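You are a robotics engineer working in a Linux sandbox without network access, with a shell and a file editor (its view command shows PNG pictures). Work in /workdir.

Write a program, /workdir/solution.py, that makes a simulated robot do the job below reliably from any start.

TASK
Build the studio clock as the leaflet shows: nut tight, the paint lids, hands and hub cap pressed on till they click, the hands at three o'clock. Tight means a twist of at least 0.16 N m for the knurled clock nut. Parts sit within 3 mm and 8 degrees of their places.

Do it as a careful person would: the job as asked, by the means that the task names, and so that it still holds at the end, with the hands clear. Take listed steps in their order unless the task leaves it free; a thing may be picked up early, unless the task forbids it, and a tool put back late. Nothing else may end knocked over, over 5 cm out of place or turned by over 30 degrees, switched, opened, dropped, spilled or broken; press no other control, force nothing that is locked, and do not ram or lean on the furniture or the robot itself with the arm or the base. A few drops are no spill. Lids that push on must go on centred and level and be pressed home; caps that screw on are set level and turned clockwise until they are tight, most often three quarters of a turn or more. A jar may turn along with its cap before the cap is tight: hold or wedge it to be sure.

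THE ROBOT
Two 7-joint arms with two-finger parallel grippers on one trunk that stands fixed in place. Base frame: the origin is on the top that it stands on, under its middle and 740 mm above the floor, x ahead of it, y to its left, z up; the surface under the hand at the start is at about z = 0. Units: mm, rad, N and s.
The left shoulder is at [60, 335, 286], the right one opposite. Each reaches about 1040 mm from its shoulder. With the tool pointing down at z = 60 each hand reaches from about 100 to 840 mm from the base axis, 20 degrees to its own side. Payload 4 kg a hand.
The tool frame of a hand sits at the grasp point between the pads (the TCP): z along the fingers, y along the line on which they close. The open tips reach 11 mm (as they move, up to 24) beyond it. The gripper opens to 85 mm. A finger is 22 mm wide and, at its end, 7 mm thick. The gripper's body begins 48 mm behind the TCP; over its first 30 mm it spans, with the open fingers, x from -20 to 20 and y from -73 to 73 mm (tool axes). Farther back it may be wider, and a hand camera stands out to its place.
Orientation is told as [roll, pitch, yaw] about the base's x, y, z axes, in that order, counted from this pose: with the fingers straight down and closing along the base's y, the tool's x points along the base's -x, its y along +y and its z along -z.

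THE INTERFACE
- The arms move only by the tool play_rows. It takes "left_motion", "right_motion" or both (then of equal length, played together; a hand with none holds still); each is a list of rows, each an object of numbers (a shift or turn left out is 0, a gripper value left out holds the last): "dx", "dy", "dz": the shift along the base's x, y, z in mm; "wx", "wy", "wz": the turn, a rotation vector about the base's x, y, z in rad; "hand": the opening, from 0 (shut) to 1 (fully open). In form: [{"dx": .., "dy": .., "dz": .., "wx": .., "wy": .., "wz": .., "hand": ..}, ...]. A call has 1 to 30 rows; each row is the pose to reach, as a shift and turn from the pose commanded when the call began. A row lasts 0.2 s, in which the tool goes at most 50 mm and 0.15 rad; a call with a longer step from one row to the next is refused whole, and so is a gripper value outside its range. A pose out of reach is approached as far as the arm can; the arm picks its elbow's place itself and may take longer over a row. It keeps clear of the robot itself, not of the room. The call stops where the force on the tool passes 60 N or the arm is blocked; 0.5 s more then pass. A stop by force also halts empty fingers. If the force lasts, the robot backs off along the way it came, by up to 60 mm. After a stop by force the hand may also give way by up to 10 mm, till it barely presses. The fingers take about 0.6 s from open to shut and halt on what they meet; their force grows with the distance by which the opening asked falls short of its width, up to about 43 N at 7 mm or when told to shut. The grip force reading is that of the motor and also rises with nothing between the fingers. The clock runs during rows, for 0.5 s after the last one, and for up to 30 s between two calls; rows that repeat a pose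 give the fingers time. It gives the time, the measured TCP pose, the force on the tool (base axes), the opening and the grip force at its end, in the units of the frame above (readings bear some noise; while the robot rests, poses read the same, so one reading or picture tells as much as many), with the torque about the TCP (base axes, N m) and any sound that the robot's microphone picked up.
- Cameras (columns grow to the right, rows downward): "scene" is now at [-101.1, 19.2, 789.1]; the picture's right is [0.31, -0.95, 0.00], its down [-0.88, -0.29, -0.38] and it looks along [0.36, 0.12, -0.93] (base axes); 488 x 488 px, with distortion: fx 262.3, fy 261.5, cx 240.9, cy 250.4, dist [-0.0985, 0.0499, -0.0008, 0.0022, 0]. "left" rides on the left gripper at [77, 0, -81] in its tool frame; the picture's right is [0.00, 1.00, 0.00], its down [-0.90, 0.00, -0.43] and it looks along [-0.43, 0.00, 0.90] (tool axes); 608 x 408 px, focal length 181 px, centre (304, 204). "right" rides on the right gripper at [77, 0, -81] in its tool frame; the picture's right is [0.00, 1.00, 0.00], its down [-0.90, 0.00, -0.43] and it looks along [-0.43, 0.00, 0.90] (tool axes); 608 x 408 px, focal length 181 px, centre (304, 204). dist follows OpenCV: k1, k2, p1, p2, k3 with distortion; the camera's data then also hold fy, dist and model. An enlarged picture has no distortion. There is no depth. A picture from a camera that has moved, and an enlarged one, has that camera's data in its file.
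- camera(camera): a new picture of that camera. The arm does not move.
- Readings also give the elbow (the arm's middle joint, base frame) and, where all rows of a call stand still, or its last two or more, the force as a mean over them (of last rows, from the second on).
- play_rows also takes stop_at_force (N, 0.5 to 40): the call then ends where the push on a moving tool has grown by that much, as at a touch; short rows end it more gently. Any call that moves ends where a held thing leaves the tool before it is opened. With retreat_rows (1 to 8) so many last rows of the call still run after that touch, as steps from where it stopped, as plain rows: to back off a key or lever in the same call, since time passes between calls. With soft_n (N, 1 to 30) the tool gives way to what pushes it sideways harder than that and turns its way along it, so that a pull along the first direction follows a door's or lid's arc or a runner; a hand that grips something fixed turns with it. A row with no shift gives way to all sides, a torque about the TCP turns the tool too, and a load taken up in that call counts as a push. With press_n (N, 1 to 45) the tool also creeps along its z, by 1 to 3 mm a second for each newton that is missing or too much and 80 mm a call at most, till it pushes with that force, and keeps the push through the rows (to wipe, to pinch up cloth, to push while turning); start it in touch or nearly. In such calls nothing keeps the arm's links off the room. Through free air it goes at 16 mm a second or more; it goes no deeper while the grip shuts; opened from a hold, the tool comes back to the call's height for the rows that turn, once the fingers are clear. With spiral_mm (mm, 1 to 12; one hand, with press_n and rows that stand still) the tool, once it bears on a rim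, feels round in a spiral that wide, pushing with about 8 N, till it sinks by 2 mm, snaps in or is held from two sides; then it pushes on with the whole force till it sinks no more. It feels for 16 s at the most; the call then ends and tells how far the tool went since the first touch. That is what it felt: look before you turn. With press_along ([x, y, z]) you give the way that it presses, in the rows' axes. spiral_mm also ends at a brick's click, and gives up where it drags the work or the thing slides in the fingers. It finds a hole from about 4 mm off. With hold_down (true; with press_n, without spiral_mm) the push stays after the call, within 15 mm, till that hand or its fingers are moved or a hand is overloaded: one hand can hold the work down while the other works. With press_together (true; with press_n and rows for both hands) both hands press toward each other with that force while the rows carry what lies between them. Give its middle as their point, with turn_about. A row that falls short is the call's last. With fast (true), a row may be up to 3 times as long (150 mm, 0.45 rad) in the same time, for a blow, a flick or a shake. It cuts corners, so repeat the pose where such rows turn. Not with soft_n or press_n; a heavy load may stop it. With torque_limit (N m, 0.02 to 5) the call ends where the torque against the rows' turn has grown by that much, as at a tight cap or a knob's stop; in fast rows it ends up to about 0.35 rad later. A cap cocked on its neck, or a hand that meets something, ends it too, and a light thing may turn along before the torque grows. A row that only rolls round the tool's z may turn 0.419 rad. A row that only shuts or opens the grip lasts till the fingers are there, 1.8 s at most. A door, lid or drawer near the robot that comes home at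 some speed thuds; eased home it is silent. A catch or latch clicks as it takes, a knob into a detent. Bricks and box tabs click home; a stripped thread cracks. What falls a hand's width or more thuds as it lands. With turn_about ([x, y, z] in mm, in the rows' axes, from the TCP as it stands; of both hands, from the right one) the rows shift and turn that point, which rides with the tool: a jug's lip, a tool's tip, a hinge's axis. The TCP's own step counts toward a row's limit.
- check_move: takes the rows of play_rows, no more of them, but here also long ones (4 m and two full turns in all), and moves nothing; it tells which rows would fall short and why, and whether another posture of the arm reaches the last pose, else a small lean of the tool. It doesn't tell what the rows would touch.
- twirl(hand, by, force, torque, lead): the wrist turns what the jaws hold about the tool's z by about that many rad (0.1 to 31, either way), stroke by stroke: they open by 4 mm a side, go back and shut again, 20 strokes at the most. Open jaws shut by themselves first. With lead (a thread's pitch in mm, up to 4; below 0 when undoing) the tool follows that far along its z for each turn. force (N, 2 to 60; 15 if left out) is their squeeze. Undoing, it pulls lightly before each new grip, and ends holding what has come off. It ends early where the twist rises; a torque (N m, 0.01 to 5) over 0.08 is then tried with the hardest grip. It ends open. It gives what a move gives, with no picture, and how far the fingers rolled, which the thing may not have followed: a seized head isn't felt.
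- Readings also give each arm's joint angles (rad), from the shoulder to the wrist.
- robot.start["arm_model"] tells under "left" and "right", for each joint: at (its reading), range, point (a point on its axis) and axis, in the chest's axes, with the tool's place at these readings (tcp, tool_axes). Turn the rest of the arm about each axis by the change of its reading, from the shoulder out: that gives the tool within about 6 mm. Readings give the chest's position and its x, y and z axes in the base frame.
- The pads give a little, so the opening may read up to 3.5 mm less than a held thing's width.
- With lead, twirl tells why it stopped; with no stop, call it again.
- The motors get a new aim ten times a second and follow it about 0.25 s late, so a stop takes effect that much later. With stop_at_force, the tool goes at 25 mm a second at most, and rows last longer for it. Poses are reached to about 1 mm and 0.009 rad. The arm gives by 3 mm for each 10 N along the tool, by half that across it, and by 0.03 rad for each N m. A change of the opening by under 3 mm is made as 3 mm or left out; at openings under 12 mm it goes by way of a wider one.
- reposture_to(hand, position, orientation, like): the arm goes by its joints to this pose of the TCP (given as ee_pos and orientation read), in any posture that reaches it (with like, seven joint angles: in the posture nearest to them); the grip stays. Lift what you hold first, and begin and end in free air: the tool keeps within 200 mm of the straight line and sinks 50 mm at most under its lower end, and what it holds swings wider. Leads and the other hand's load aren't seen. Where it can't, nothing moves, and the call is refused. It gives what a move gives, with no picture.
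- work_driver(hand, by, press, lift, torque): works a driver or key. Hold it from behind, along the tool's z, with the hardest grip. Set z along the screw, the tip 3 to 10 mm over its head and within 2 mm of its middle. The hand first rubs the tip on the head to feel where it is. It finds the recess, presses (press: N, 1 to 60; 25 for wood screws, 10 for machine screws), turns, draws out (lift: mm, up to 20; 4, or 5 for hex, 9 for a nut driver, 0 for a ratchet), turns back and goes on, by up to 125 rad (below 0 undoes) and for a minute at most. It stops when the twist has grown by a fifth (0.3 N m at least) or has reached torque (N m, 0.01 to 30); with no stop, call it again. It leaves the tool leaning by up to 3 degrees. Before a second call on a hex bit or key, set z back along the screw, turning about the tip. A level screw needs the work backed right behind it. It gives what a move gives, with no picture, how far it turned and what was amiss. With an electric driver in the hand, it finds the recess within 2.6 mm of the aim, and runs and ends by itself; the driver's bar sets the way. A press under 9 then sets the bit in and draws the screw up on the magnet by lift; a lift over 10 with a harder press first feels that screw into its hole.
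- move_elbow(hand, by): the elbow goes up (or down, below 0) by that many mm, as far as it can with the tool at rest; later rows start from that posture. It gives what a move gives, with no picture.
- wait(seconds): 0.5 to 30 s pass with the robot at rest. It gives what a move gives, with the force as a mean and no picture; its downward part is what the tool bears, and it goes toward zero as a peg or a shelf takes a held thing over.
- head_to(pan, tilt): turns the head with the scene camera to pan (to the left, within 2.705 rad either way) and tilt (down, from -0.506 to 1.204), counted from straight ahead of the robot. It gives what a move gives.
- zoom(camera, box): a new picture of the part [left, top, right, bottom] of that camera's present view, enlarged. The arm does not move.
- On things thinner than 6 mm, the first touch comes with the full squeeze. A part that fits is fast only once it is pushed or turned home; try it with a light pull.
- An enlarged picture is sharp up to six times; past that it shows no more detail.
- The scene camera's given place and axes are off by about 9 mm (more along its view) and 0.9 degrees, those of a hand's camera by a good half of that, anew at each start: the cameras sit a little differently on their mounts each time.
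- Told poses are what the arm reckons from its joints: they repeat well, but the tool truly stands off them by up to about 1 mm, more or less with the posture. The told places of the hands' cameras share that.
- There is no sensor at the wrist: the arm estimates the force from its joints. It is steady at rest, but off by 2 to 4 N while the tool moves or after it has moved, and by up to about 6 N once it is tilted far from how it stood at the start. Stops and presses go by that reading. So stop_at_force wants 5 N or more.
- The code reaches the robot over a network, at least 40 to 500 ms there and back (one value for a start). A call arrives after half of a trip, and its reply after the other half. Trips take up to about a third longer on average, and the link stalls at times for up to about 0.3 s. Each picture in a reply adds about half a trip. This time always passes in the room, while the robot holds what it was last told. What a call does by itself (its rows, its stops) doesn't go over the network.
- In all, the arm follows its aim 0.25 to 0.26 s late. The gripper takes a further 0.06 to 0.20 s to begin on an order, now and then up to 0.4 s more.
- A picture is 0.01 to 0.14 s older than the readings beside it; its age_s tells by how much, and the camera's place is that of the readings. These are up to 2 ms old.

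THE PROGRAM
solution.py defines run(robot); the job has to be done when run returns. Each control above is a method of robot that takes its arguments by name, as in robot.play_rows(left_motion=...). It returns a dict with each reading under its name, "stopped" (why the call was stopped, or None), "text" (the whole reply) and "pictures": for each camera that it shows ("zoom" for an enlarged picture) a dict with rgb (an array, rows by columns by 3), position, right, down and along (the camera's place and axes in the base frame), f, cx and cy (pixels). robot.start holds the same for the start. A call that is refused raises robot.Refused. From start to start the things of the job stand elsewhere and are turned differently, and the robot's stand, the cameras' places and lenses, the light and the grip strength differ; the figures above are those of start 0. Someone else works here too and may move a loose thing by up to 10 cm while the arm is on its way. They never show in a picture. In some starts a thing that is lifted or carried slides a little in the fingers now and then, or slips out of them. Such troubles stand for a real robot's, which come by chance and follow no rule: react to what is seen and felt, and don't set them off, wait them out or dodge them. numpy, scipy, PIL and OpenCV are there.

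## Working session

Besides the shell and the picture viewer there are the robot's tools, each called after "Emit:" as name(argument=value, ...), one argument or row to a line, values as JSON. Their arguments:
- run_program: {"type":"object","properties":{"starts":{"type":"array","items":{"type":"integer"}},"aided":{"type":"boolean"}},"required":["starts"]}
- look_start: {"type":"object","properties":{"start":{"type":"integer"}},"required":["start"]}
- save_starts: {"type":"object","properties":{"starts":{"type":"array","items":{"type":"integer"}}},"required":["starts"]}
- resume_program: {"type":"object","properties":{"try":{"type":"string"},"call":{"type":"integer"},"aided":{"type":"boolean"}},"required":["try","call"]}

Start 0 reads:
time_s: 0.0
left_ee_pos: [430.0, 162.4, 305.8]
left_orientation: [0.0, 0.002, 0.0]
left_contact_force: [0.0, 0.0, 0.0]
left_torque: [0.0, 0.0, 0.0]
left_opening: 85.3
left_finger_force: 0.1
left_joint angles: [-0.058, 0.311, -0.648, 1.56, 0.19, 1.337, 2.529]
left_elbow: [184.0, 343.9, 688.3]
right_ee_pos: [473.1, -268.3, 267.6]
right_orientation: [0.0, 0.0, 0.0]
right_contact_force: [0.0, 0.0, 0.0]
right_torque: [0.0, 0.0, 0.0]
right_opening: 85.3
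right_finger_force: 0.0
right_joint angles: [-0.506, 0.459, -0.967, 1.611, 0.391, 1.278, 2.615]
right_elbow: [214.8, -424.8, 665.0]
chest position: [-0.1, -0.0, 285.7]
chest axes: [[1.0, 0.0, 0.0], [0.0, 1.0, 0.0], [0.0, 0.0, 1.0]]
head pan, tilt: [0.314, 1.183]
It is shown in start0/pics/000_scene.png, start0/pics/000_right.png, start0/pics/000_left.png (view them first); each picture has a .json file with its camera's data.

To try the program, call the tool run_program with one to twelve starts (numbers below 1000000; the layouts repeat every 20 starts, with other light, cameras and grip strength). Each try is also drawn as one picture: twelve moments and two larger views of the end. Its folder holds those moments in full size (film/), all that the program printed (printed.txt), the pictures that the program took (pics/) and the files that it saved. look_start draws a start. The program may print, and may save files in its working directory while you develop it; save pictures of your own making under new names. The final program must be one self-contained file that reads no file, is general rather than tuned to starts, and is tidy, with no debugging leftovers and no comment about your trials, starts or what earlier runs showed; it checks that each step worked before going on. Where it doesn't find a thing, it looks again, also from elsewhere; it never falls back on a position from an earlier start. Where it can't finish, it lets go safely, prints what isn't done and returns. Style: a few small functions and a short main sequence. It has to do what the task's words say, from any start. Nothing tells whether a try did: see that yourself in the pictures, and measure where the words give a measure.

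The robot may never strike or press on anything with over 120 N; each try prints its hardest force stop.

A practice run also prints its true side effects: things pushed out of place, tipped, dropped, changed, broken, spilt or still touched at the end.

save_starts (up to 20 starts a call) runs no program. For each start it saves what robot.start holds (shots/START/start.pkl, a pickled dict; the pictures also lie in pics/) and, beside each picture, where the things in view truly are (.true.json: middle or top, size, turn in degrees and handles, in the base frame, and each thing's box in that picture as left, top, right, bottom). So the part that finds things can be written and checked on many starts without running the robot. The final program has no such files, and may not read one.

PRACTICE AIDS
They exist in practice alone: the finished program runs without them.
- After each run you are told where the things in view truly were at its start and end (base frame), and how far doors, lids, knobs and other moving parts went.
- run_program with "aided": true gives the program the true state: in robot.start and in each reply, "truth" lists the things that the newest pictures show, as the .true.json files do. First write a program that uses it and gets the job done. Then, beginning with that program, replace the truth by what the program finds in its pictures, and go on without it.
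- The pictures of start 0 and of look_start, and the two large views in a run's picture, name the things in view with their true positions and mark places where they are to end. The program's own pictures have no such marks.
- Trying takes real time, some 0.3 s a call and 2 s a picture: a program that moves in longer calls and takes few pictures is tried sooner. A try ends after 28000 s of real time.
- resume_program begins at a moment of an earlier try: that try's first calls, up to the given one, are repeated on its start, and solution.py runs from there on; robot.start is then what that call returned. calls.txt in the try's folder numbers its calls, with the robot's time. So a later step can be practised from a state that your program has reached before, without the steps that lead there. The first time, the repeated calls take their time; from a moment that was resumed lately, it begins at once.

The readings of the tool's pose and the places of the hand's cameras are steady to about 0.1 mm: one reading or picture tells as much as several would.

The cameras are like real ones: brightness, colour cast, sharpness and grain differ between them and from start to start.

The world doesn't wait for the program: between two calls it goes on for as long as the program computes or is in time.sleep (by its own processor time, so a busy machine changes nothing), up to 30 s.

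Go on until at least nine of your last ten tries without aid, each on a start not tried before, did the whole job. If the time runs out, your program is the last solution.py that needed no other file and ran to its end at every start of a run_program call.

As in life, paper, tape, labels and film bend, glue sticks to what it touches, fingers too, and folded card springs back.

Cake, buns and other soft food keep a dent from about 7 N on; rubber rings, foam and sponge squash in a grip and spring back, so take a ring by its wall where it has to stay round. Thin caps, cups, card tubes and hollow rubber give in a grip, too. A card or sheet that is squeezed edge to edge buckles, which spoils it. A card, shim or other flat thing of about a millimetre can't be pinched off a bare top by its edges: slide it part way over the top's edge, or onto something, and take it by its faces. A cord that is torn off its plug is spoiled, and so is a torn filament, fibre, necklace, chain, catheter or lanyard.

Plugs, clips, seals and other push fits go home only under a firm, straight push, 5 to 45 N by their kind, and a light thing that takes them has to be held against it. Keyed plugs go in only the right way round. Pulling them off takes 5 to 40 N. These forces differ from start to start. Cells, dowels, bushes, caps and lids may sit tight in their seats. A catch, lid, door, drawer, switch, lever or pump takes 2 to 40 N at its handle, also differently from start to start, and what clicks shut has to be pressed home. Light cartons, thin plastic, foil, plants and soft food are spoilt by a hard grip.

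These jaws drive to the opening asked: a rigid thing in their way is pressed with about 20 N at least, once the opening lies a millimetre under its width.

```bash
cd /workdir; ls -laR . | head -50; cat start0/pics/*.json
```

```text
.:
total 16
drwxr-xr-x  4 agent agent 4096 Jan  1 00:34 .
drwxr-xr-x 22 root  root  4096 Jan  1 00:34 ..
drwxr-xr-x  2 agent agent 4096 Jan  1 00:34 pics
drwxr-xr-x  3 agent agent 4096 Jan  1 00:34 start0

./pics:
total 8
drwxr-xr-x 2 agent agent 4096 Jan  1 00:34 .
drwxr-xr-x 4 agent agent 4096 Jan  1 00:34 ..

./start0:
total 12
drwxr-xr-x 3 agent agent 4096 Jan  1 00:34 .
drwxr-xr-x 4 agent agent 4096 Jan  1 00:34 ..
drwxr-xr-x 2 agent agent 4096 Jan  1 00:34 pics

./start0/pics:
total 1128
drwxr-xr-x 2 agent agent   4096 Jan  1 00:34 .
drwxr-xr-x 3 agent agent   4096 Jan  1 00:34 ..
-rw-r--r-- 1 agent agent    192 Jan  1  1970 000_left.json
-rw-r--r-- 1 agent agent 407176 Jan  1  1970 000_left.png
-rw-r--r-- 1 agent agent    195 Jan  1  1970 000_right.json
-rw-r--r-- 1 agent agent 386144 Jan  1  1970 000_right.png
-rw-r--r-- 1 agent agent    274 Jan  1  1970 000_scene.json
-rw-r--r-- 1 agent agent 332029 Jan  1  1970 000_scene.png
{"position": [353.3, 162.1, 387.4], "right": [-0.0021, 1.0, -0.0006], "down": [0.9039, 0.0022, 0.4278], "along": [0.4278, 0.0003, -0.9039], "f": 180.6, "cx": 304.0, "cy": 204.0, "age_s": 0.02}{"position": [395.8, -268.2, 348.6], "right": [-0.0007, 1.0, -0.0006], "down": [0.9029, 0.0009, 0.4299], "along": [0.4299, -0.0003, -0.9029], "f": 180.6, "cx": 304.0, "cy": 204.0, "age_s": 0.043}{"position": [-101.1, 19.2, 789.1], "right": [0.3087, -0.9512, 0.0], "down": [-0.8807, -0.2858, -0.3778], "along": [0.3593, 0.1166, -0.9259], "f": 262.3, "cx": 240.9, "cy": 250.4, "fy": 261.5, "dist": [-0.0985, 0.0499, -0.0008, 0.0022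, 0], "model": "radial", "age_s": 0.045}
```

View /workdir/start0/pics/000_scene.png

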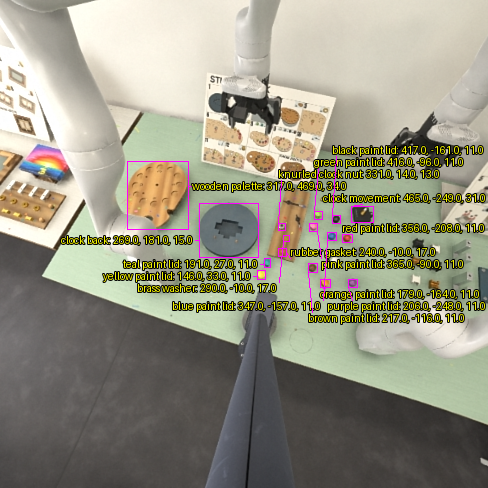

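View /workdir/start0/pics/000_right.png

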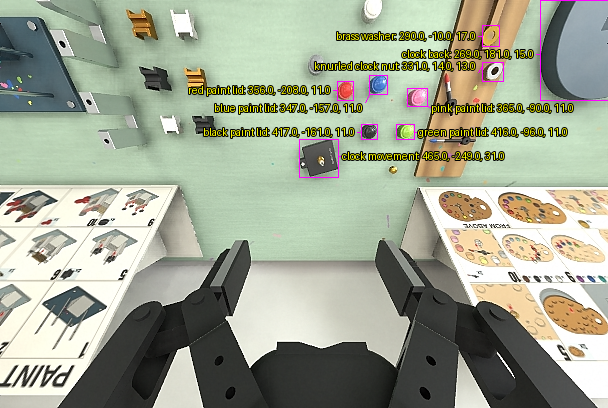

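View /workdir/start0/pics/000_left.png

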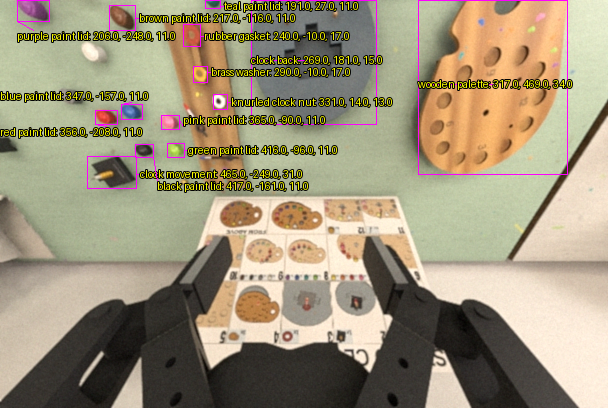

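Emit:
save_starts(
  starts=[0,1,2,3,4,5,6,7,8,9,10,11,12,13,14,15,16,17,18,19],
)

```text
shots/0: start.pkl, pics/000_scene.true.json, pics/000_right.true.json, pics/000_left.true.json
shots/1: start.pkl, pics/000_scene.true.json, pics/000_right.true.json, pics/000_left.true.json
shots/2: start.pkl, pics/000_scene.true.json, pics/000_right.true.json, pics/000_left.true.json
shots/3: start.pkl, pics/000_scene.true.json, pics/000_right.true.json, pics/000_left.true.json
shots/4: start.pkl, pics/000_scene.true.json, pics/000_right.true.json, pics/000_left.true.json
shots/5: start.pkl, pics/000_scene.true.json, pics/000_right.true.json, pics/000_left.true.json
shots/6: start.pkl, pics/000_scene.true.json, pics/000_right.true.json, pics/000_left.true.json
shots/7: start.pkl, pics/000_scene.true.json, pics/000_right.true.json, pics/000_left.true.json
shots/8: start.pkl, pics/000_scene.true.json, pics/000_right.true.json, pics/000_left.true.json
shots/9: start.pkl, pics/000_scene.true.json, pics/000_right.true.json, pics/000_left.true.json
shots/10: start.pkl, pics/000_scene.true.json, pics/000_right.true.json, pics/000_left.true.json
shots/11: start.pkl, pics/000_scene.true.json, pics/000_right.true.json, pics/000_left.true.json
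shots/12: start.pkl, pics/000_scene.true.json, pics/000_right.true.json, pics/000_left.true.json
shots/13: start.pkl, pics/000_scene.true.json, pics/000_right.true.json, pics/000_left.true.json
shots/14: start.pkl, pics/000_scene.true.json, pics/000_right.true.json, pics/000_left.true.json
shots/15: start.pkl, pics/000_scene.true.json, pics/000_right.true.json, pics/000_left.true.json
shots/16: start.pkl, pics/000_scene.true.json, pics/000_right.true.json, pics/000_left.true.json
shots/17: start.pkl, pics/000_scene.true.json, pics/000_right.true.json, pics/000_left.true.json
shots/18: start.pkl, pics/000_scene.true.json, pics/000_right.true.json, pics/000_left.true.json
shots/19: start.pkl, pics/000_scene.true.json, pics/000_right.true.json, pics/000_left.true.json
```

```bash
cd /workdir; cat > solution.py <<'EOF'
from PIL import Image
def run(robot):
    print({k:v for k,v in robot.start.items() if k not in ('pictures',)})
    r = robot.zoom(camera='scene', box=[195,60,345,210])
    print(r['text'])
    r = robot.zoom(camera='left', box=[180,190,440,380])
    r = robot.zoom(camera='right', box=[280,0,560,190])
    r = robot.zoom(camera='scene', box=[250,180,400,330])
    r = robot.zoom(camera='scene', box=[120,140,270,290])
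    print({k:v for k,v in r.items() if k not in ('pictures',)})
    print({k:v for k,v in r['pictures']['zoom'].items() if k!='rgb'}, r['pictures']['zoom']['rgb'].shape)
EOF
nproc; free -g; python3 -c "import cv2, scipy, numpy; print(cv2.__version__, scipy.__version__, numpy.__version__)"; pip list 2>/dev/null
```

```text
2
               total        used        free      shared  buff/cache   available
Mem:               3           0           3           0           0           3
Swap:              0           0           0
4.12.0 1.16.1 2.3.5
```

Emit:
run_program(
  starts=[0],
  aided=true,
)

```text
start 0: the program ran to its end; ended at 2 s after 5 calls; force stops 0; side effects: none; picture: runs/002_start0/film.png
truly, at the start (base frame, mm): clock back middle [269.0, 181.0, 15.0], turned 96.0 degrees; clock movement middle [465.0, -249.0, 31.0], turned -164.0 degrees; rubber gasket middle [240.0, -10.0, 17.0], turned -90.0 degrees; wooden palette middle [317.0, 469.0, 34.0], turned 17.0 degrees; brass washer middle [290.0, -10.0, 17.0], turned -90.0 degrees; knurled clock nut middle [331.0, 14.0, 13.0], turned 11.0 degrees; yellow paint lid middle [146.0, 33.0, 11.0], turned -41.0 degrees; orange paint lid middle [179.0, -164.0, 11.0], turned 160.0 degrees; red paint lid middle [356.0, -208.0, 11.0], turned 40.0 degrees; pink paint lid middle [365.0, -90.0, 11.0], turned -104.0 degrees; purple paint lid middle [206.0, -248.0, 11.0], turned -165.0 degrees; blue paint lid middle [347.0, -157.0, 11.0], turned -76.0 degrees; teal paint lid middle [191.0, 27.0, 11.0], turned -101.0 degrees; green paint lid middle [416.0, -96.0, 11.0], turned -118.0 degrees; brown paint lid middle [217.0, -116.0, 11.0], turned -62.0 degrees; black paint lid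 middle [417.0, -161.0, 11.0], turned -83.0 degrees
truly, at the end (base frame, mm): clock back middle [269.0, 181.0, 15.0], turned 96.0 degrees; clock movement middle [465.0, -249.0, 31.0], turned -164.0 degrees; rubber gasket middle [240.0, -10.0, 17.0], turned -90.0 degrees; wooden palette middle [317.0, 469.0, 34.0], turned 17.0 degrees; brass washer middle [290.0, -10.0, 17.0], turned -90.0 degrees; knurled clock nut middle [331.0, 14.0, 13.0], turned 11.0 degrees; yellow paint lid middle [146.0, 33.0, 11.0], turned -41.0 degrees; orange paint lid middle [179.0, -164.0, 11.0], turned 160.0 degrees; red paint lid middle [356.0, -208.0, 11.0], turned 40.0 degrees; pink paint lid middle [365.0, -90.0, 11.0], turned -104.0 degrees; purple paint lid middle [206.0, -248.0, 11.0], turned -165.0 degrees; blue paint lid middle [347.0, -157.0, 11.0], turned -76.0 degrees; teal paint lid middle [191.0, 27.0, 11.0], turned -101.0 degrees; green paint lid middle [416.0, -96.0, 11.0], turned -118.0 degrees; brown paint lid middle [217.0, -116.0, 11.0], turned -62.0 degrees; black paint lid middle [417.0, -161.0, 11.0], turned -83.0 degrees
'name': 'clock back', 'centre': [269.0, 181.0, 15.0], 'size': [201.0, 201.0, 30.0], 'yaw': 96.0, 'tilt': 0, 'foot_top_z': [0.0, 30.0]}, {'name': 'clock movement', 'centre': [465.0, -249.0, 31.0], 'size': [56.0, 67.0, 62.0], 'yaw': -164.0, 'tilt': 0, 'foot_top_z': [0.0, 62.0]}, {'name': 'rubber gasket', 'centre': [240.0, -10.0, 17.0], 'size': [27.0, 27.0, 2.0], 'yaw': -90.0, 'tilt': 0, 'foot_top_z': [16.0, 18.0]}, {'name': 'wooden palette', 'centre': [317.0, 469.0, 34.0], 'size': [288.0, 215.0, 8.0], 'yaw': 17.0, 'tilt': 0, 'foot_top_z': [30.0, 38.0]}, {'name': 'brass washer', 'centre': [290.0, -10.0, 17.0], 'size': [23.0, 23.0, 2.0], 'yaw':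 -90.0, 'tilt': 0, 'foot_top_z': [16.0, 18.0]}, {'name': 'knurled clock nut', 'centre': [331.0, 14.0, 13.0], 'size': [23.0, 23.0, 10.0], 'yaw': 11.0, 'tilt': 0, 'foot_top_z': [8.0, 18.0]}, {'name': 'yellow paint lid', 'centre': [146.0, 33.0, 11.0], 'size': [23.0, 23.0, 21.0], 'yaw': -41.0, 'tilt': 0, 'foot_top_z': [0.0, 21.0]}, {'name': 'orange paint lid', 'centre': [179.0, -164.0, 11.0], 'size': [23.0, 23.0, 21.0], 'yaw': 160.0, 'tilt': 0, 'foot_top_z': [0.0, 21.0]}, {'name': 'red paint lid', 'centre': [356.0, -208.0, 11.0], 'size': [23.0, 23.0, 21.0], 'yaw': 40.0, 'tilt': 0, 'foot_top_z': [0.0, 21.0]}, {'name': 'pink paint lid', 'centre': [365.0, -90.0, 11.0], 'size': [23.0, 23.0, 21.0], 'yaw': -104.0, 'tilt': 0, 'foot_top_z': [0.0, 21.0]}, {'name': 'purple paint lid', 'centre': [206.0, -248.0, 11.0], 'size': [23.0, 23.0, 21.0], 'yaw': -165.0, 'tilt': 0, 'foot_top_z': [0.0, 21.0]}, {'name': 'blue paint lid', 'centre': [347.0, -157.0, 11.0], 'size': [23.0, 23.0, 21.0], 'yaw': -76.0, 'tilt': 0, 'foot_top_z': [0.0, 21.0]}, {'name': 'teal paint lid', 'centre': [191.0, 27.0, 11.0], 'size': [23.0, 23.0, 21.0], 'yaw': -101.0, 'tilt': 0, 'foot_top_z': [0.0, 21.0]}, {'name': 'green paint lid', 'centre': [416.0, -96.0, 11.0], 'size': [23.0, 23.0, 21.0], 'yaw': -118.0, 'tilt': 0, 'foot_top_z': [0.0, 21.0]}, {'name': 'brown paint lid', 'centre': [217.0, -116.0, 11.0], 'size': [23.0, 23.0, 21.0], 'yaw': -62.0, 'tilt': 0, 'foot_top_z': [0.0, 21.0]}, {'name': 'black paint lid', 'centre': [417.0, -161.0, 11.0], 'size': [23.0, 23.0, 21.0], 'yaw': -83.0, 'tilt': 0, 'foot_top_z': [0.0, 21.0]}]}
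{'position': array([-101.1,   19.2,  789.1]), 'right': array([ 0.3087, -0.9512,  0.    ]), 'down': array([-0.8807, -0.2858, -0.3778]), 'along': array([ 0.3593,  0.1166, -0.9259]), 'f': 824.1, 'cx': 394.6, 'cy': 359.9, 'age_s': 0.04} (488, 488, 3)
```

```bash
cd /workdir; ls -R runs | head -50; head -c 6000 runs/002_start0/printed.txt; cat runs/002_start0/calls.txt; cat shots/0/pics/000_scene.true.json
```

```text
runs:
002_start0

runs/002_start0:
calls.txt
film
film.png
pics
printed.txt
solution.py

runs/002_start0/film:
00_0s.png
01_0s.png
02_0s.png
03_0s.png
04_0s.png
05_0s.png
06_2s.png
07_2s.png
08_2s.png
09_2s.png
10_2s.png
11_2s.png

runs/002_start0/pics:
000_left.json
000_left.png
000_right.json
000_right.png
000_scene.json
000_scene.png
001_zoom.json
001_zoom.png
002_zoom.json
002_zoom.png
003_zoom.json
003_zoom.png
004_zoom.json
004_zoom.png
005_zoom.json
005_zoom.png
{'stopped': None, 'text': 'time_s: 0.0\nleft_ee_pos: [430.0, 162.4, 305.8]\nleft_orientation: [0.0, 0.002, 0.0]\nleft_contact_force: [0.0, 0.0, 0.0]\nleft_torque: [0.0, 0.0, 0.0]\nleft_opening: 85.3\nleft_finger_force: 0.1\nleft_joint angles: [-0.058, 0.311, -0.648, 1.56, 0.19, 1.337, 2.529]\nleft_elbow: [184.0, 343.9, 688.3]\nright_ee_pos: [473.1, -268.3, 267.6]\nright_orientation: [0.0, 0.0, 0.0]\nright_contact_force: [0.0, 0.0, 0.0]\nright_torque: [0.0, 0.0, 0.0]\nright_opening: 85.3\nright_finger_force: 0.0\nright_joint angles: [-0.506, 0.459, -0.967, 1.611, 0.391, 1.278, 2.615]\nright_elbow: [214.8, -424.8, 665.0]\nchest position: [-0.1, -0.0, 285.7]\nchest axes: [[1.0, 0.0, 0.0], [0.0, 1.0, 0.0], [0.0, 0.0, 1.0]]\nhead pan, tilt: [0.314, 1.183]', 'time_s': 0.0, 'left_ee_pos': [430.0, 162.4, 305.8], 'left_orientation': [0.0, 0.002, 0.0], 'left_contact_force': [0.0, 0.0, 0.0], 'left_torque':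 [0.0, 0.0, 0.0], 'left_opening': 85.3, 'left_finger_force': 0.1, 'left_joint angles': [-0.058, 0.311, -0.648, 1.56, 0.19, 1.337, 2.529], 'left_elbow': [184.0, 343.9, 688.3], 'right_ee_pos': [473.1, -268.3, 267.6], 'right_orientation': [0.0, 0.0, 0.0], 'right_contact_force': [0.0, 0.0, 0.0], 'right_torque': [0.0, 0.0, 0.0], 'right_opening': 85.3, 'right_finger_force': 0.0, 'right_joint angles': [-0.506, 0.459, -0.967, 1.611, 0.391, 1.278, 2.615], 'right_elbow': [214.8, -424.8, 665.0], 'chest position': [-0.1, -0.0, 285.7], 'chest axes': [[1.0, 0.0, 0.0], [0.0, 1.0, 0.0], [0.0, 0.0, 1.0]], 'head pan, tilt': [0.314, 1.183], 'truth': [{'name': 'clock back', 'centre': [269.0, 181.0, 15.0], 'size': [201.0, 201.0, 30.0], 'yaw': 96.0, 'tilt': 0, 'foot_top_z': [0.0, 30.0]}, {'name': 'clock movement', 'centre': [465.0, -249.0, 31.0], 'size': [56.0, 67.0, 62.0], 'yaw': -164.0, 'tilt': 0, 'foot_top_z': [0.0, 62.0]}, {'name': 'rubber gasket', 'centre': [240.0, -10.0, 17.0], 'size': [27.0, 27.0, 2.0], 'yaw': -90.0, 'tilt': 0, 'foot_top_z': [16.0, 18.0]}, {'name': 'wooden palette', 'centre': [317.0, 469.0, 34.0], 'size': [288.0, 215.0, 8.0], 'yaw': 17.0, 'tilt': 0, 'foot_top_z': [30.0, 38.0]}, {'name': 'brass washer', 'centre': [290.0, -10.0, 17.0], 'size': [23.0, 23.0, 2.0], 'yaw': -90.0, 'tilt': 0, 'foot_top_z': [16.0, 18.0]}, {'name': 'knurled clock nut', 'centre': [331.0, 14.0, 13.0], 'size': [23.0, 23.0, 10.0], 'yaw': 11.0, 'tilt': 0, 'foot_top_z': [8.0, 18.0]}, {'name': 'yellow paint lid', 'centre': [146.0, 33.0, 11.0], 'size': [23.0, 23.0, 21.0], 'yaw': -41.0, 'tilt': 0, 'foot_top_z': [0.0, 21.0]}, {'name': 'orange paint lid', 'centre': [179.0, -164.0, 11.0], 'size': [23.0, 23.0, 21.0], 'yaw': 160.0, 'tilt': 0, 'foot_top_z': [0.0, 21.0]}, {'name': 'red paint lid', 'centre': [356.0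, -208.0, 11.0], 'size': [23.0, 23.0, 21.0], 'yaw': 40.0, 'tilt': 0, 'foot_top_z': [0.0, 21.0]}, {'name': 'pink paint lid', 'centre': [365.0, -90.0, 11.0], 'size': [23.0, 23.0, 21.0], 'yaw': -104.0, 'tilt': 0, 'foot_top_z': [0.0, 21.0]}, {'name': 'purple paint lid', 'centre': [206.0, -248.0, 11.0], 'size': [23.0, 23.0, 21.0], 'yaw': -165.0, 'tilt': 0, 'foot_top_z': [0.0, 21.0]}, {'name': 'blue paint lid', 'centre': [347.0, -157.0, 11.0], 'size': [23.0, 23.0, 21.0], 'yaw': -76.0, 'tilt': 0, 'foot_top_z': [0.0, 21.0]}, {'name': 'teal paint lid', 'centre': [191.0, 27.0, 11.0], 'size': [23.0, 23.0, 21.0], 'yaw': -101.0, 'tilt': 0, 'foot_top_z': [0.0, 21.0]}, {'name': 'green paint lid', 'centre': [416.0, -96.0, 11.0], 'size': [23.0, 23.0, 21.0], 'yaw': -118.0, 'tilt': 0, 'foot_top_z': [0.0, 21.0]}, {'name': 'brown paint lid', 'centre': [217.0, -116.0, 11.0], 'size': [23.0, 23.0, 21.0], 'yaw': -62.0, 'tilt': 0, 'foot_top_z': [0.0, 21.0]}, {'name': 'black paint lid', 'centre': [417.0, -161.0, 11.0], 'size': [23.0, 23.0, 21.0], 'yaw': -83.0, 'tilt': 0, 'foot_top_z': [0.0, 21.0]}], 'arm_model': {'left': {'at': [-0.05725, 0.31015, -0.64769, 1.56067, 0.18937, 1.33622, 2.52898], 'range': [[-3.05433, 3.05433], [-2.19911, 2.19911], [-3.05433, 3.05433], [0.03491, 2.53073], [-3.05433, 3.05433], [-2.04204, 2.04204], [-3.05433, 3.05433]], 'point': [[60.0, 330.0, -128.3], [59.7, 335.4, 0.0], [123.4, 345.4, 200.4], [184.1, 343.8, 401.9], [346.6, 222.1, 354.4], [430.8, 162.7, 329.6], [430.5, 162.6, 162.1]], 'axis': [[0.0, 0.0, -1.0], [-0.0572, 0.9984, 0.0], [0.3046, 0.0175, 0.9523], [0.528, 0.8291, -0.1841], [0.7958, -0.5587, -0.2338], [0.5744, 0.8186, -0.0011], [-0.0017, -0.0001, -1.0]], 'slides': [False, False, False, False, False, False, False], 'tcp': [430.2, 162.6, 20.1], 'tool_axes': [[-1.0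, -0.0007, 0.0017], [-0.0007, 1.0, -0.0001], [-0.0017, -0.0001, -1.0]]}, 'right': {'at': [-0.50597, 0.45955, -0.96639, 1.61111, 0.3913, 1.2781, 2.61485], 'range': [[-3.05433, 3.05433], [-2.19911, 2.19911], [-3.05433, 3.05433], [0.03491, 2.53073], [-3.05433, 3.05433], [-2.04204, 2.04204], [-3.05433, 3.05433]], 'point': [[60.0, -330.0, -128.3], [57.4, -334.7, 0.0], [135.9, -385.5, 188.6], [215.2, -425.3, 379.5], [385.4, -319.5, 321.8], [473.0, -268.4, 291.3], [473.0, -268.2, 123.8]], 'axis': [[0.0, 0.0, 1.0], [0.4847, 0.8747, 0.0], [-0.388, 0.215, -0.8963], [-0.3697, 0.8545, 0.365], [-0.828, -0.4812, 0.2879], [-0.5026, 0.8645, -0.0002], [-0.0006, -0.0001, 1.0]], 'slides': [False, False, False, False, False, False, False], 'tcp': [473.1, -268.2, -18.2], 'tool_axes': [[-1.0, 0.0002, -0.0006], [0.0002, 1.0, 0.0001], [0.0006, 0.0001, -1.0]]}}}
3.07 times; it has an f, cx and cy of its own
{'stopped': None, 'text': '3.14 times; it has an f, cx and cy of its own', '3.14 times; it has an f, cx and cy of its own': '', 'truth': [{'name': 'clock back', 'centre': [269.0, 181.0, 15.0], 'size': [201.0, 201.0, 30.0], 'yaw': 96.0, 'tilt': 0, 'foot_top_z': [0.0, 30.0]}, {'name': 'clock movement', 'centre': [465.0, -249.0, 31.0], 'size': [56.0, 67.0, 62.0], 'yaw': -164.0, 'tilt': 0, 'foot_top_z': [0.0, 62.0]}, {'name': 'rubber gasket', 'centre': [240.0, -10.0, 17.0], 'size': [27.0, 27.0, 2.0], 'yaw': -90.0, 'tilt': 0, 'foot_top_z': [16.0, 18.0]}, {'name': 'wooden palette', 'ce1 0.2 s zoom
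2 0.7 s zoom
3 1.2 s zoom
4 1.7 s zoom
5 2.2 s zoom
{"time_s": 0.0, "things": [{"name": "clock back", "centre": [269.0, 181.0, 15.0], "size": [201.0, 201.0, 30.0], "yaw": 96.0, "tilt": 0, "foot_top_z": [0.0, 30.0], "box": [199, 203, 258, 257]}, {"name": "clock movement", "centre": [465.0, -249.0, 31.0], "size": [56.0, 67.0, 62.0], "yaw": -164.0, "tilt": 0, "foot_top_z": [0.0, 62.0], "box": [351, 206, 373, 222]}, {"name": "rubber gasket", "centre": [240.0, -10.0, 17.0], "size": [27.0, 27.0, 2.0], "yaw": -90.0, "tilt": 0, "foot_top_z": [16.0, 18.0], "box": [278, 248, 286, 256]}, {"name": "wooden palette", "centre": [317.0, 469.0, 34.0], "size": [288.0, 215.0, 8.0], "yaw": 17.0, "tilt": 0, "foot_top_z": [30.0, 38.0], "box": [127, 161, 188, 229]}, {"name": "brass washer", "centre": [290.0, -10.0, 17.0], "size": [23.0, 23.0, 2.0], "yaw": -90.0, "tilt": 0, "foot_top_z": [16.0, 18.0], "box": [283, 235, 289, 241]}, {"name": "knurled clock nut", "centre": [331.0, 14.0, 13.0], "size": [23.0, 23.0, 10.0], "yaw": 11.0, "tilt": 0, "foot_top_z": [8.0, 18.0], "box": [278, 223, 285, 230]}, {"name": "yellow paint lid", "centre": [146.0, 33.0, 11.0], "size": [23.0, 23.0, 21.0], "yaw": -41.0, "tilt": 0, "foot_top_z": [0.0, 21.0], "box": [257, 270, 265, 279]}, {"name": "orange paint lid", "centre": [179.0, -164.0, 11.0], "size": [23.0, 23.0, 21.0], "yaw": 160.0, "tilt": 0, "foot_top_z": [0.0, 21.0], "box": [320, 279, 330, 287]}, {"name": "red paint lid", "centre": [356.0, -208.0, 11.0], "size": [23.0, 23.0, 21.0], "yaw": 40.0, "tilt": 0, "foot_top_z": [0.0, 21.0], "box": [342, 234, 352, 242]}, {"name": "pink paint lid", "centre": [365.0, -90.0, 11.0], "size": [23.0, 23.0, 21.0], "yaw": -104.0, "tilt": 0, "foot_top_z": [0.0, 21.0], "box": [309, 223, 317, 231]}, {"name": "purple paint lid", "centre":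 [206.0, -248.0, 11.0], "size": [23.0, 23.0, 21.0], "yaw": -165.0, "tilt": 0, "foot_top_z": [0.0, 21.0], "box": [348, 279, 357, 287]}, {"name": "blue paint lid", "centre": [347.0, -157.0, 11.0], "size": [23.0, 23.0, 21.0], "yaw": -76.0, "tilt": 0, "foot_top_z": [0.0, 21.0], "box": [327, 232, 336, 240]}, {"name": "teal paint lid", "centre": [191.0, 27.0, 11.0], "size": [23.0, 23.0, 21.0], "yaw": -101.0, "tilt": 0, "foot_top_z": [0.0, 21.0], "box": [264, 258, 270, 267]}, {"name": "green paint lid", "centre": [416.0, -96.0, 11.0], "size": [23.0, 23.0, 21.0], "yaw": -118.0, "tilt": 0, "foot_top_z": [0.0, 21.0], "box": [314, 211, 322, 219]}, {"name": "brown paint lid", "centre": [217.0, -116.0, 11.0], "size": [23.0, 23.0, 21.0], "yaw": -62.0, "tilt": 0, "foot_top_z": [0.0, 21.0], "box": [308, 263, 317, 272]}, {"name": "black paint lid", "centre": [417.0, -161.0, 11.0], "size": [23.0, 23.0, 21.0], "yaw": -83.0, "tilt": 0, "foot_top_z": [0.0, 21.0], "box": [332, 215, 340, 223]}]}
```

View /workdir/runs/002_start0/pics/001_zoom.png

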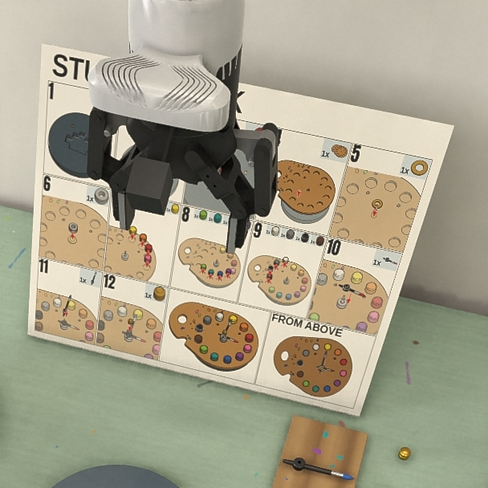

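View /workdir/runs/002_start0/pics/003_zoom.png

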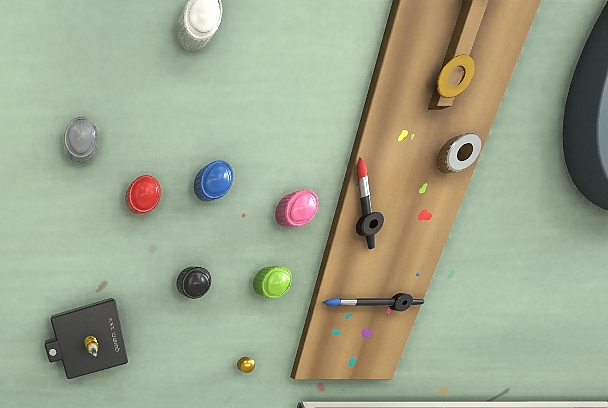

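View /workdir/runs/002_start0/film.png

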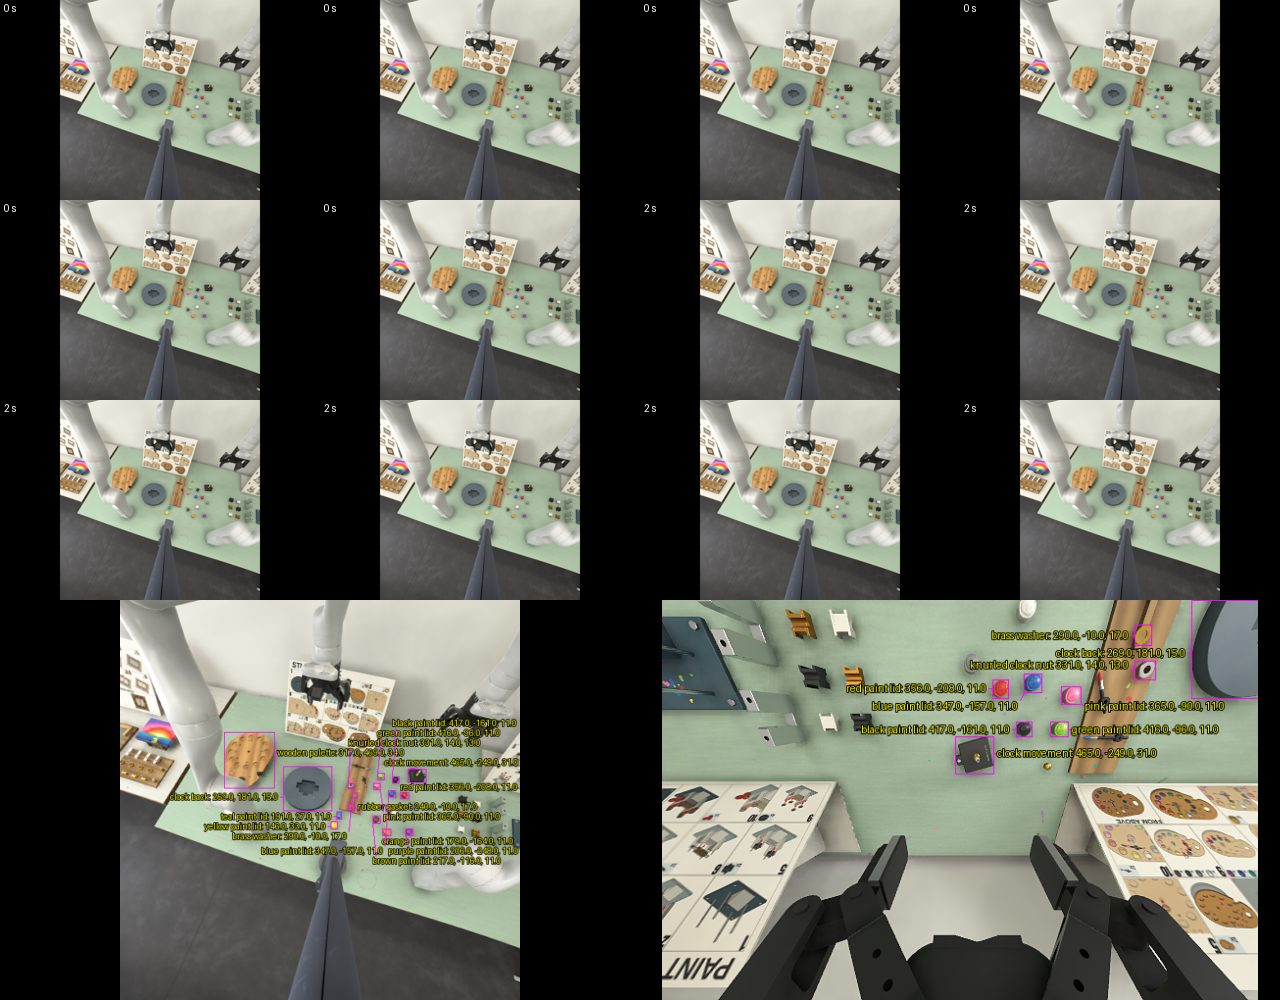

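```bash
cd /workdir; mkdir -p tmp; cat > tmp/m.py <<'EOF'
import pickle, json, numpy as np, cv2
ims=[]
for s in range(20):
    d=pickle.load(open(f'shots/{s}/start.pkl','rb'))
    im=d['pictures']['scene']['rgb'].copy()
    cv2.putText(im,str(s),(5,480),0,1,(255,255,0),2)
    ims.append(im)
    print(s,d['left_ee_pos'],d['right_ee_pos'],d['head pan, tilt'], d['chest position'], {k:(v['rgb'].shape,v['f']) for k,v in d['pictures'].items()})
    t={}
    for c in ['scene','left','right']:
        for x in json.load(open(f'shots/{s}/pics/000_{c}.true.json'))['things']: t[x['name']]=x
    print('   ',len(t),'; '.join(f"{k.replace(' paint lid','')} {[int(a) for a in v['centre']]} {int(v['yaw'])}" for k,v in t.items()))
for k in range(0,20,6):
    sub=ims[k:k+6]
    while len(sub)<6: sub.append(ims[0]*0)
    cv2.imwrite(f'tmp/sc{k}.png',np.vstack([np.hstack(sub[:3]),np.hstack(sub[3:])])[:,:,::-1])
EOF
python3 tmp/m.py
```

```text
0 [430.0, 162.4, 305.8] [473.1, -268.3, 267.6] [0.314, 1.183] [-0.1, -0.0, 285.7] {'scene': ((488, 488, 3), 262.3), 'right': ((408, 608, 3), 180.6), 'left': ((408, 608, 3), 180.6)}
    16 clock back [269, 181, 15] 96; clock movement [465, -249, 31] -164; rubber gasket [240, -10, 17] -90; wooden palette [317, 469, 34] 17; brass washer [290, -10, 17] -90; knurled clock nut [331, 14, 13] 11; yellow [146, 33, 11] -41; orange [179, -164, 11] 160; red [356, -208, 11] 40; pink [365, -90, 11] -104; purple [206, -248, 11] -165; blue [347, -157, 11] -76; teal [191, 27, 11] -101; green [416, -96, 11] -118; brown [217, -116, 11] -62; black [417, -161, 11] -83
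1 [444.6, 119.0, 305.1] [424.4, -339.9, 303.6] [0.243, 1.11] [-0.1, 0.1, 285.9] {'scene': ((488, 488, 3), 212.5), 'right': ((408, 608, 3), 180.6), 'left': ((408, 608, 3), 180.6)}
    16 clock back [228, 162, 15] -10; clock movement [531, -337, 31] 68; rubber gasket [228, -40, 17] -93; wooden palette [316, 457, 34] 12; brass washer [278, -42, 17] -93; knurled clock nut [327, -18, 13] -137; yellow [133, -38, 11] -134; orange [125, -282, 11] -86; red [328, -272, 11] -77; pink [364, -131, 11] -86; purple [275, -359, 11] -26; blue [325, -200, 11] 141; teal [248, -131, 11] -104; green [478, -155, 11] -84; brown [186, -275, 11] 160; black [371, -226, 11] -95
2 [482.1, 250.7, 263.9] [444.4, -117.6, 337.0] [0.482, 1.189] [-0.1, 0.0, 285.8] {'scene': ((488, 488, 3), 232.4), 'right': ((408, 608, 3), 180.6), 'left': ((408, 608, 3), 180.6)}
    16 clock back [290, 256, 15] 140; clock movement [569, -76, 31] -99; rubber gasket [240, 40, 17] -90; wooden palette [259, 558, 34] -12; brass washer [290, 40, 17] -90; knurled clock nut [337, 40, 13] -90; yellow [220, -52, 11] -110; orange [181, -171, 11] 54; red [229, -106, 11] -160; pink [367, -51, 11] -89; purple [259, -177, 11] 125; blue [356, -132, 11] -94; teal [269, -39, 11] 31; green [462, -66, 11] -91; brown [113, -41, 11] -38; black [400, -124, 11] -54
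3 [470.9, 614.7, 297.2] [376.2, 1.5, 244.5] [0.733, 1.051] [-0.0, -0.1, 285.7] {'scene': ((488, 488, 3), 212.4), 'right': ((408, 608, 3), 180.6), 'left': ((408, 608, 3), 180.6)}
    16 clock back [301, 399, 15] 156; clock movement [10, 132, 31] 55; rubber gasket [190, 190, 17] -90; wooden palette [197, 714, 34] 18; brass washer [240, 190, 17] -90; knurled clock nut [287, 190, 13] -90; yellow [186, 94, 11] -78; orange [78, 32, 11] -49; red [355, 10, 11] 81; pink [303, 108, 11] -90; purple [219, -33, 11] -10; blue [309, 57, 11] -53; teal [262, 102, 11] -97; green [345, 106, 11] -93; brown [153, 22, 11] -96; black [440, 51, 11] -116
4 [454.8, 297.8, 299.0] [443.0, -123.1, 256.4] [0.471, 1.08] [0.0, -0.1, 285.9] {'scene': ((488, 488, 3), 264.8), 'right': ((408, 608, 3), 180.6), 'left': ((408, 608, 3), 180.6)}
    16 clock back [293, 301, 15] 169; clock movement [497, -18, 31] 139; rubber gasket [129, 105, 17] -92; wooden palette [306, 604, 34] -2; brass washer [179, 103, 17] -92; knurled clock nut [223, 127, 13] 125; yellow [151, 19, 11] -108; orange [155, -166, 11] 116; red [401, -175, 11] -166; pink [353, 19, 11] -74; purple [268, -96, 11] -80; blue [458, 58, 11] -94; teal [249, -6, 11] -80; green [399, 19, 11] -68; brown [296, 9, 11] -176; black [396, -89, 11] 119
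5 [507.3, 305.1, 296.8] [427.2, -171.1, 332.5] [0.426, 1.18] [-0.1, -0.1, 285.9] {'scene': ((488, 488, 3), 211.9), 'right': ((408, 608, 3), 180.6), 'left': ((408, 608, 3), 180.6)}
    16 clock back [297, 248, 15] -64; clock movement [496, -143, 31] 103; rubber gasket [226, 38, 17] -87; wooden palette [275, 524, 34] -7; brass washer [275, 41, 17] -87; knurled clock nut [337, 2, 13] -110; yellow [110, 11, 11] 61; orange [155, -96, 11] -77; red [253, -46, 11] 73; pink [368, -50, 11] -91; purple [375, -201, 11] 38; blue [370, -151, 11] 2; teal [303, -50, 11] -99; green [414, -52, 11] -93; brown [282, -178, 11] 65; black [485, -78, 11] -96
6 [431.7, 158.2, 256.3] [496.2, -222.5, 281.3] [0.375, 1.093] [0.0, -0.2, 285.6] {'scene': ((488, 488, 3), 230.3), 'right': ((408, 608, 3), 180.6), 'left': ((408, 608, 3), 180.6)}
    16 clock back [241, 215, 15] -169; clock movement [629, -180, 31] -173; rubber gasket [171, 6, 17] -94; wooden palette [245, 517, 34] 1; brass washer [221, 2, 17] -94; knurled clock nut [210, 46, 13] -35; yellow [119, -18, 11] 101; orange [202, -282, 11] 112; red [247, -116, 11] -101; pink [356, -96, 11] -97; purple [193, -234, 11] -146; blue [360, -182, 11] 165; teal [309, -85, 11] -89; green [474, -101, 11] -67; brown [125, -121, 11] -125; black [418, -199, 11] 172
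7 [471.7, 269.8, 256.7] [433.2, -153.1, 295.6] [0.372, 1.009] [-0.0, 0.1, 285.7] {'scene': ((488, 488, 3), 220.5), 'right': ((408, 608, 3), 180.6), 'left': ((408, 608, 3), 180.6)}
    16 clock back [267, 279, 15] -109; clock movement [507, -45, 31] 142; rubber gasket [132, 53, 17] -88; wooden palette [337, 547, 34] 1; knurled clock nut [184, 11, 13] 110; yellow [167, -40, 11] -164; orange [100, -83, 11] -95; red [430, -146, 11] 70; pink [486, 36, 11] -3; purple [338, -201, 11] 21; blue [351, -123, 11] -78; teal [226, -62, 11] -56; green [346, -53, 11] -104; brown [258, -126, 11] -4; black [431, -57, 11] -126; grey [317, -249, 11] -146
8 [538.6, 77.3, 307.9] [426.9, -336.7, 328.8] [0.272, 1.065] [-0.2, 0.1, 285.8] {'scene': ((488, 488, 3), 213.1), 'right': ((408, 608, 3), 180.6), 'left': ((408, 608, 3), 180.6)}
    16 clock back [243, 162, 15] 27; clock movement [430, -307, 31] -45; rubber gasket [200, -55, 17] -90; wooden palette [319, 474, 34] -14; brass washer [250, -56, 17] -90; knurled clock nut [249, -95, 13] 59; yellow [187, -143, 11] -101; orange [70, -208, 11] -90; red [356, -283, 11] -83; pink [361, -154, 11] -101; purple [260, -233, 11] -95; blue [470, -184, 11] -65; teal [318, -142, 11] -98; green [420, -136, 11] -89; brown [204, -231, 11] 167; black [383, -230, 11] -80
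9 [430.5, 161.3, 285.7] [509.8, -188.5, 243.9] [0.279, 1.199] [-0.0, 0.1, 285.9] {'scene': ((488, 488, 3), 211.6), 'right': ((408, 608, 3), 180.6), 'left': ((408, 608, 3), 180.6)}
    16 clock back [324, 220, 15] 158; clock movement [432, -325, 31] 74; rubber gasket [229, 17, 17] -89; wooden palette [317, 504, 34] -1; brass washer [279, 18, 17] -89; knurled clock nut [326, 19, 13] -89; yellow [178, 55, 11] -107; orange [195, -222, 11] -99; red [366, -220, 11] -63; pink [354, -79, 11] -80; purple [314, -252, 11] -113; blue [462, -67, 11] -92; teal [207, -96, 11] -94; green [411, -93, 11] -70; brown [146, -102, 11] 41; black [373, -136, 11] -81
10 [349.3, 298.7, 349.4] [453.6, -76.6, 338.7] [0.401, 1.133] [0.0, -0.1, 285.7] {'scene': ((488, 488, 3), 224.2), 'right': ((408, 608, 3), 180.6), 'left': ((408, 608, 3), 180.6)}
    16 clock back [266, 307, 15] -82; clock movement [501, -125, 31] -172; rubber gasket [158, 125, 17] -90; wooden palette [286, 552, 34] 3; brass washer [208, 125, 17] -90; knurled clock nut [255, 124, 13] -90; yellow [102, 16, 11] 134; orange [122, -165, 11] 11; red [322, -182, 11] 153; pink [465, 94, 11] 120; purple [181, -129, 11] -34; blue [477, -38, 11] -103; teal [240, 14, 11] -89; green [343, -18, 11] -111; brown [166, -42, 11] 54; black [391, 19, 11] -121
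11 [472.8, 265.9, 305.7] [497.6, -218.5, 253.6] [0.358, 1.201] [0.0, -0.1, 285.8] {'scene': ((488, 488, 3), 228.7), 'right': ((408, 608, 3), 180.6), 'left': ((408, 608, 3), 180.6)}
    16 clock back [300, 218, 15] 170; clock movement [575, -75, 31] 148; rubber gasket [240, 40, 17] -90; wooden palette [252, 501, 34] 1; brass washer [290, 40, 17] -90; knurled clock nut [337, 8, 13] -114; yellow [115, 15, 11] 127; orange [267, -95, 11] -48; red [466, -106, 11] 123; pink [346, -52, 11] -86; purple [335, -200, 11] -116; blue [278, -153, 11] 89; teal [175, -34, 11] -120; green [462, -49, 11] 87; brown [192, -82, 11] -116; black [417, -130, 11] -100
12 [445.6, 111.9, 319.5] [527.6, -350.1, 248.8] [0.209, 1.145] [0.2, -0.2, 285.8] {'scene': ((488, 488, 3), 211.4), 'right': ((408, 608, 3), 180.6), 'left': ((408, 608, 3), 180.6)}
    16 clock back [202, 125, 15] 81; clock movement [438, 49, 31] 22; rubber gasket [240, -60, 17] -90; wooden palette [286, 411, 34] 8; brass washer [290, -60, 17] -90; knurled clock nut [348, -67, 13] -75; yellow [187, -37, 11] -120; orange [207, -299, 11] -74; red [299, -324, 11] 47; pink [372, -155, 11] -98; purple [225, -197, 11] -166; blue [322, -242, 11] -110; teal [306, -149, 11] -82; green [535, -120, 11] -20; brown [69, -143, 11] -75; black [457, -185, 11] -100
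13 [404.9, 422.9, 344.5] [376.0, 18.6, 263.6] [0.686, 0.927] [0.0, 0.2, 285.8] {'scene': ((488, 488, 3), 211.5), 'right': ((408, 608, 3), 180.6), 'left': ((408, 608, 3), 180.6)}
    16 clock back [249, 640, 15] 121; clock movement [560, 211, 31] 54; rubber gasket [240, 440, 17] -90; wooden palette [283, 969, 34] 17; brass washer [290, 440, 17] -90; knurled clock nut [341, 410, 13] -82; orange [164, 207, 11] 106; red [254, 182, 11] -168; pink [360, 357, 11] -96; purple [206, 269, 11] 118; blue [449, 291, 11] 102; teal [193, 361, 11] -119; green [408, 358, 11] -90; brown [158, 311, 11] 24; black [477, 344, 11] -78; grey [393, 299, 11] -60
14 [426.1, 171.6, 346.7] [498.3, -217.6, 256.2] [0.335, 1.047] [0.1, 0.0, 285.7] {'scene': ((488, 488, 3), 213.1), 'right': ((408, 608, 3), 180.6), 'left': ((408, 608, 3), 180.6)}
    16 clock back [333, 261, 15] -33; clock movement [554, -65, 31] 72; rubber gasket [216, 52, 17] -92; wooden palette [389, 578, 34] -6; brass washer [266, 50, 17] -92; knurled clock nut [317, 61, 13] 143; yellow [136, 0, 11] 25; orange [265, -260, 11] -22; red [275, -204, 11] 101; pink [253, -47, 11] -105; purple [325, -152, 11] -85; blue [409, -82, 11] -86; teal [319, -37, 11] -86; green [459, -32, 11] -108; brown [153, -68, 11] 39; black [359, -104, 11] -27
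15 [472.1, 269.1, 265.8] [450.7, -92.6, 290.3] [0.405, 1.014] [-0.2, 0.1, 285.7] {'scene': ((488, 488, 3), 271.3), 'right': ((408, 608, 3), 180.6), 'left': ((408, 608, 3), 180.6)}
    16 clock back [266, 281, 15] 168; clock movement [512, -130, 31] -149; rubber gasket [218, 58, 17] -92; wooden palette [306, 560, 34] 7; brass washer [268, 56, 17] -92; knurled clock nut [315, 55, 13] -92; yellow [152, -86, 11] -10; orange [359, -223, 11] 70; red [342, -173, 11] 68; pink [350, -66, 11] -85; purple [225, -279, 11] 23; blue [231, -45, 11] 50; teal [295, -37, 11] -97; green [431, -36, 11] -68; brown [279, -159, 11] -78; black [512, -43, 11] -114
16 [419.2, 187.9, 303.1] [427.5, -168.9, 294.2] [0.476, 1.028] [0.0, -0.1, 285.7] {'scene': ((488, 488, 3), 221.6), 'right': ((408, 608, 3), 180.6), 'left': ((408, 608, 3), 180.6)}
    16 clock back [320, 275, 15] 160; clock movement [594, -90, 31] -40; rubber gasket [240, 40, 17] -90; wooden palette [247, 574, 34] -22; brass washer [290, 40, 17] -90; knurled clock nut [336, 51, 13] -37; yellow [210, -108, 11] -91; orange [105, -195, 11] 42; red [226, -195, 11] -119; pink [256, -65, 11] -102; purple [277, -182, 11] 168; blue [476, -111, 11] -98; teal [351, -80, 11] -93; green [434, -35, 11] -109; brown [71, -37, 11] -134; black [378, -171, 11] 119
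17 [457.0, 294.7, 280.5] [429.9, -162.8, 318.0] [0.464, 1.103] [0.1, -0.0, 285.8] {'scene': ((488, 488, 3), 211.5), 'right': ((408, 608, 3), 180.6), 'left': ((408, 608, 3), 180.6)}
    16 clock back [359, 284, 15] -109; clock movement [497, -110, 31] 34; rubber gasket [214, 65, 17] -87; wooden palette [293, 563, 34] 1; brass washer [264, 68, 17] -87; knurled clock nut [321, 83, 13] -28; yellow [223, -30, 11] -103; orange [162, -129, 11] 114; red [355, -180, 11] 17; pink [353, -26, 11] -89; purple [323, -257, 11] 27; blue [340, -89, 11] -94; teal [310, -21, 11] -93; green [395, -42, 11] -72; brown [94, 61, 11] 21; black [420, -100, 11] -116
18 [442.5, 124.6, 314.7] [512.7, -393.1, 290.7] [0.23, 1.201] [0.1, 0.0, 285.7] {'scene': ((488, 488, 3), 213.3), 'right': ((408, 608, 3), 180.6), 'left': ((408, 608, 3), 180.6)}
    16 clock back [186, 149, 15] 15; clock movement [430, 174, 31] 146; rubber gasket [218, -60, 17] -91; wooden palette [340, 423, 34] -7; brass washer [268, -61, 17] -91; knurled clock nut [244, -10, 11] 149; yellow [162, -78, 11] 61; orange [200, -161, 11] -109; red [224, -274, 11] 75; pink [339, -142, 11] 25; purple [285, -327, 11] 157; blue [362, -214, 11] -138; teal [263, -142, 11] -93; green [472, -148, 11] -62; brown [251, -212, 11] -112; black [422, -151, 11] 18
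19 [451.2, 87.9, 249.4] [466.9, -278.4, 284.9] [0.325, 1.185] [0.1, -0.0, 285.6] {'scene': ((488, 488, 3), 212.4), 'right': ((408, 608, 3), 180.6), 'left': ((408, 608, 3), 180.6)}
    16 clock back [267, 210, 15] 40; clock movement [431, -142, 31] -102; rubber gasket [153, -14, 17] -87; wooden palette [217, 524, 34] 5; knurled clock nut [250, -9, 13] -87; yellow [160, -101, 11] 69; orange [180, -261, 11] -130; red [303, -230, 11] 45; pink [304, -92, 11] -87; purple [330, -284, 11] 64; blue [173, -156, 11] -64; teal [260, -121, 11] -76; green [363, -97, 11] -93; brown [-29, -110, 11] 41; black [340, -163, 11] -97; grey [256, -336, 11] 151
```

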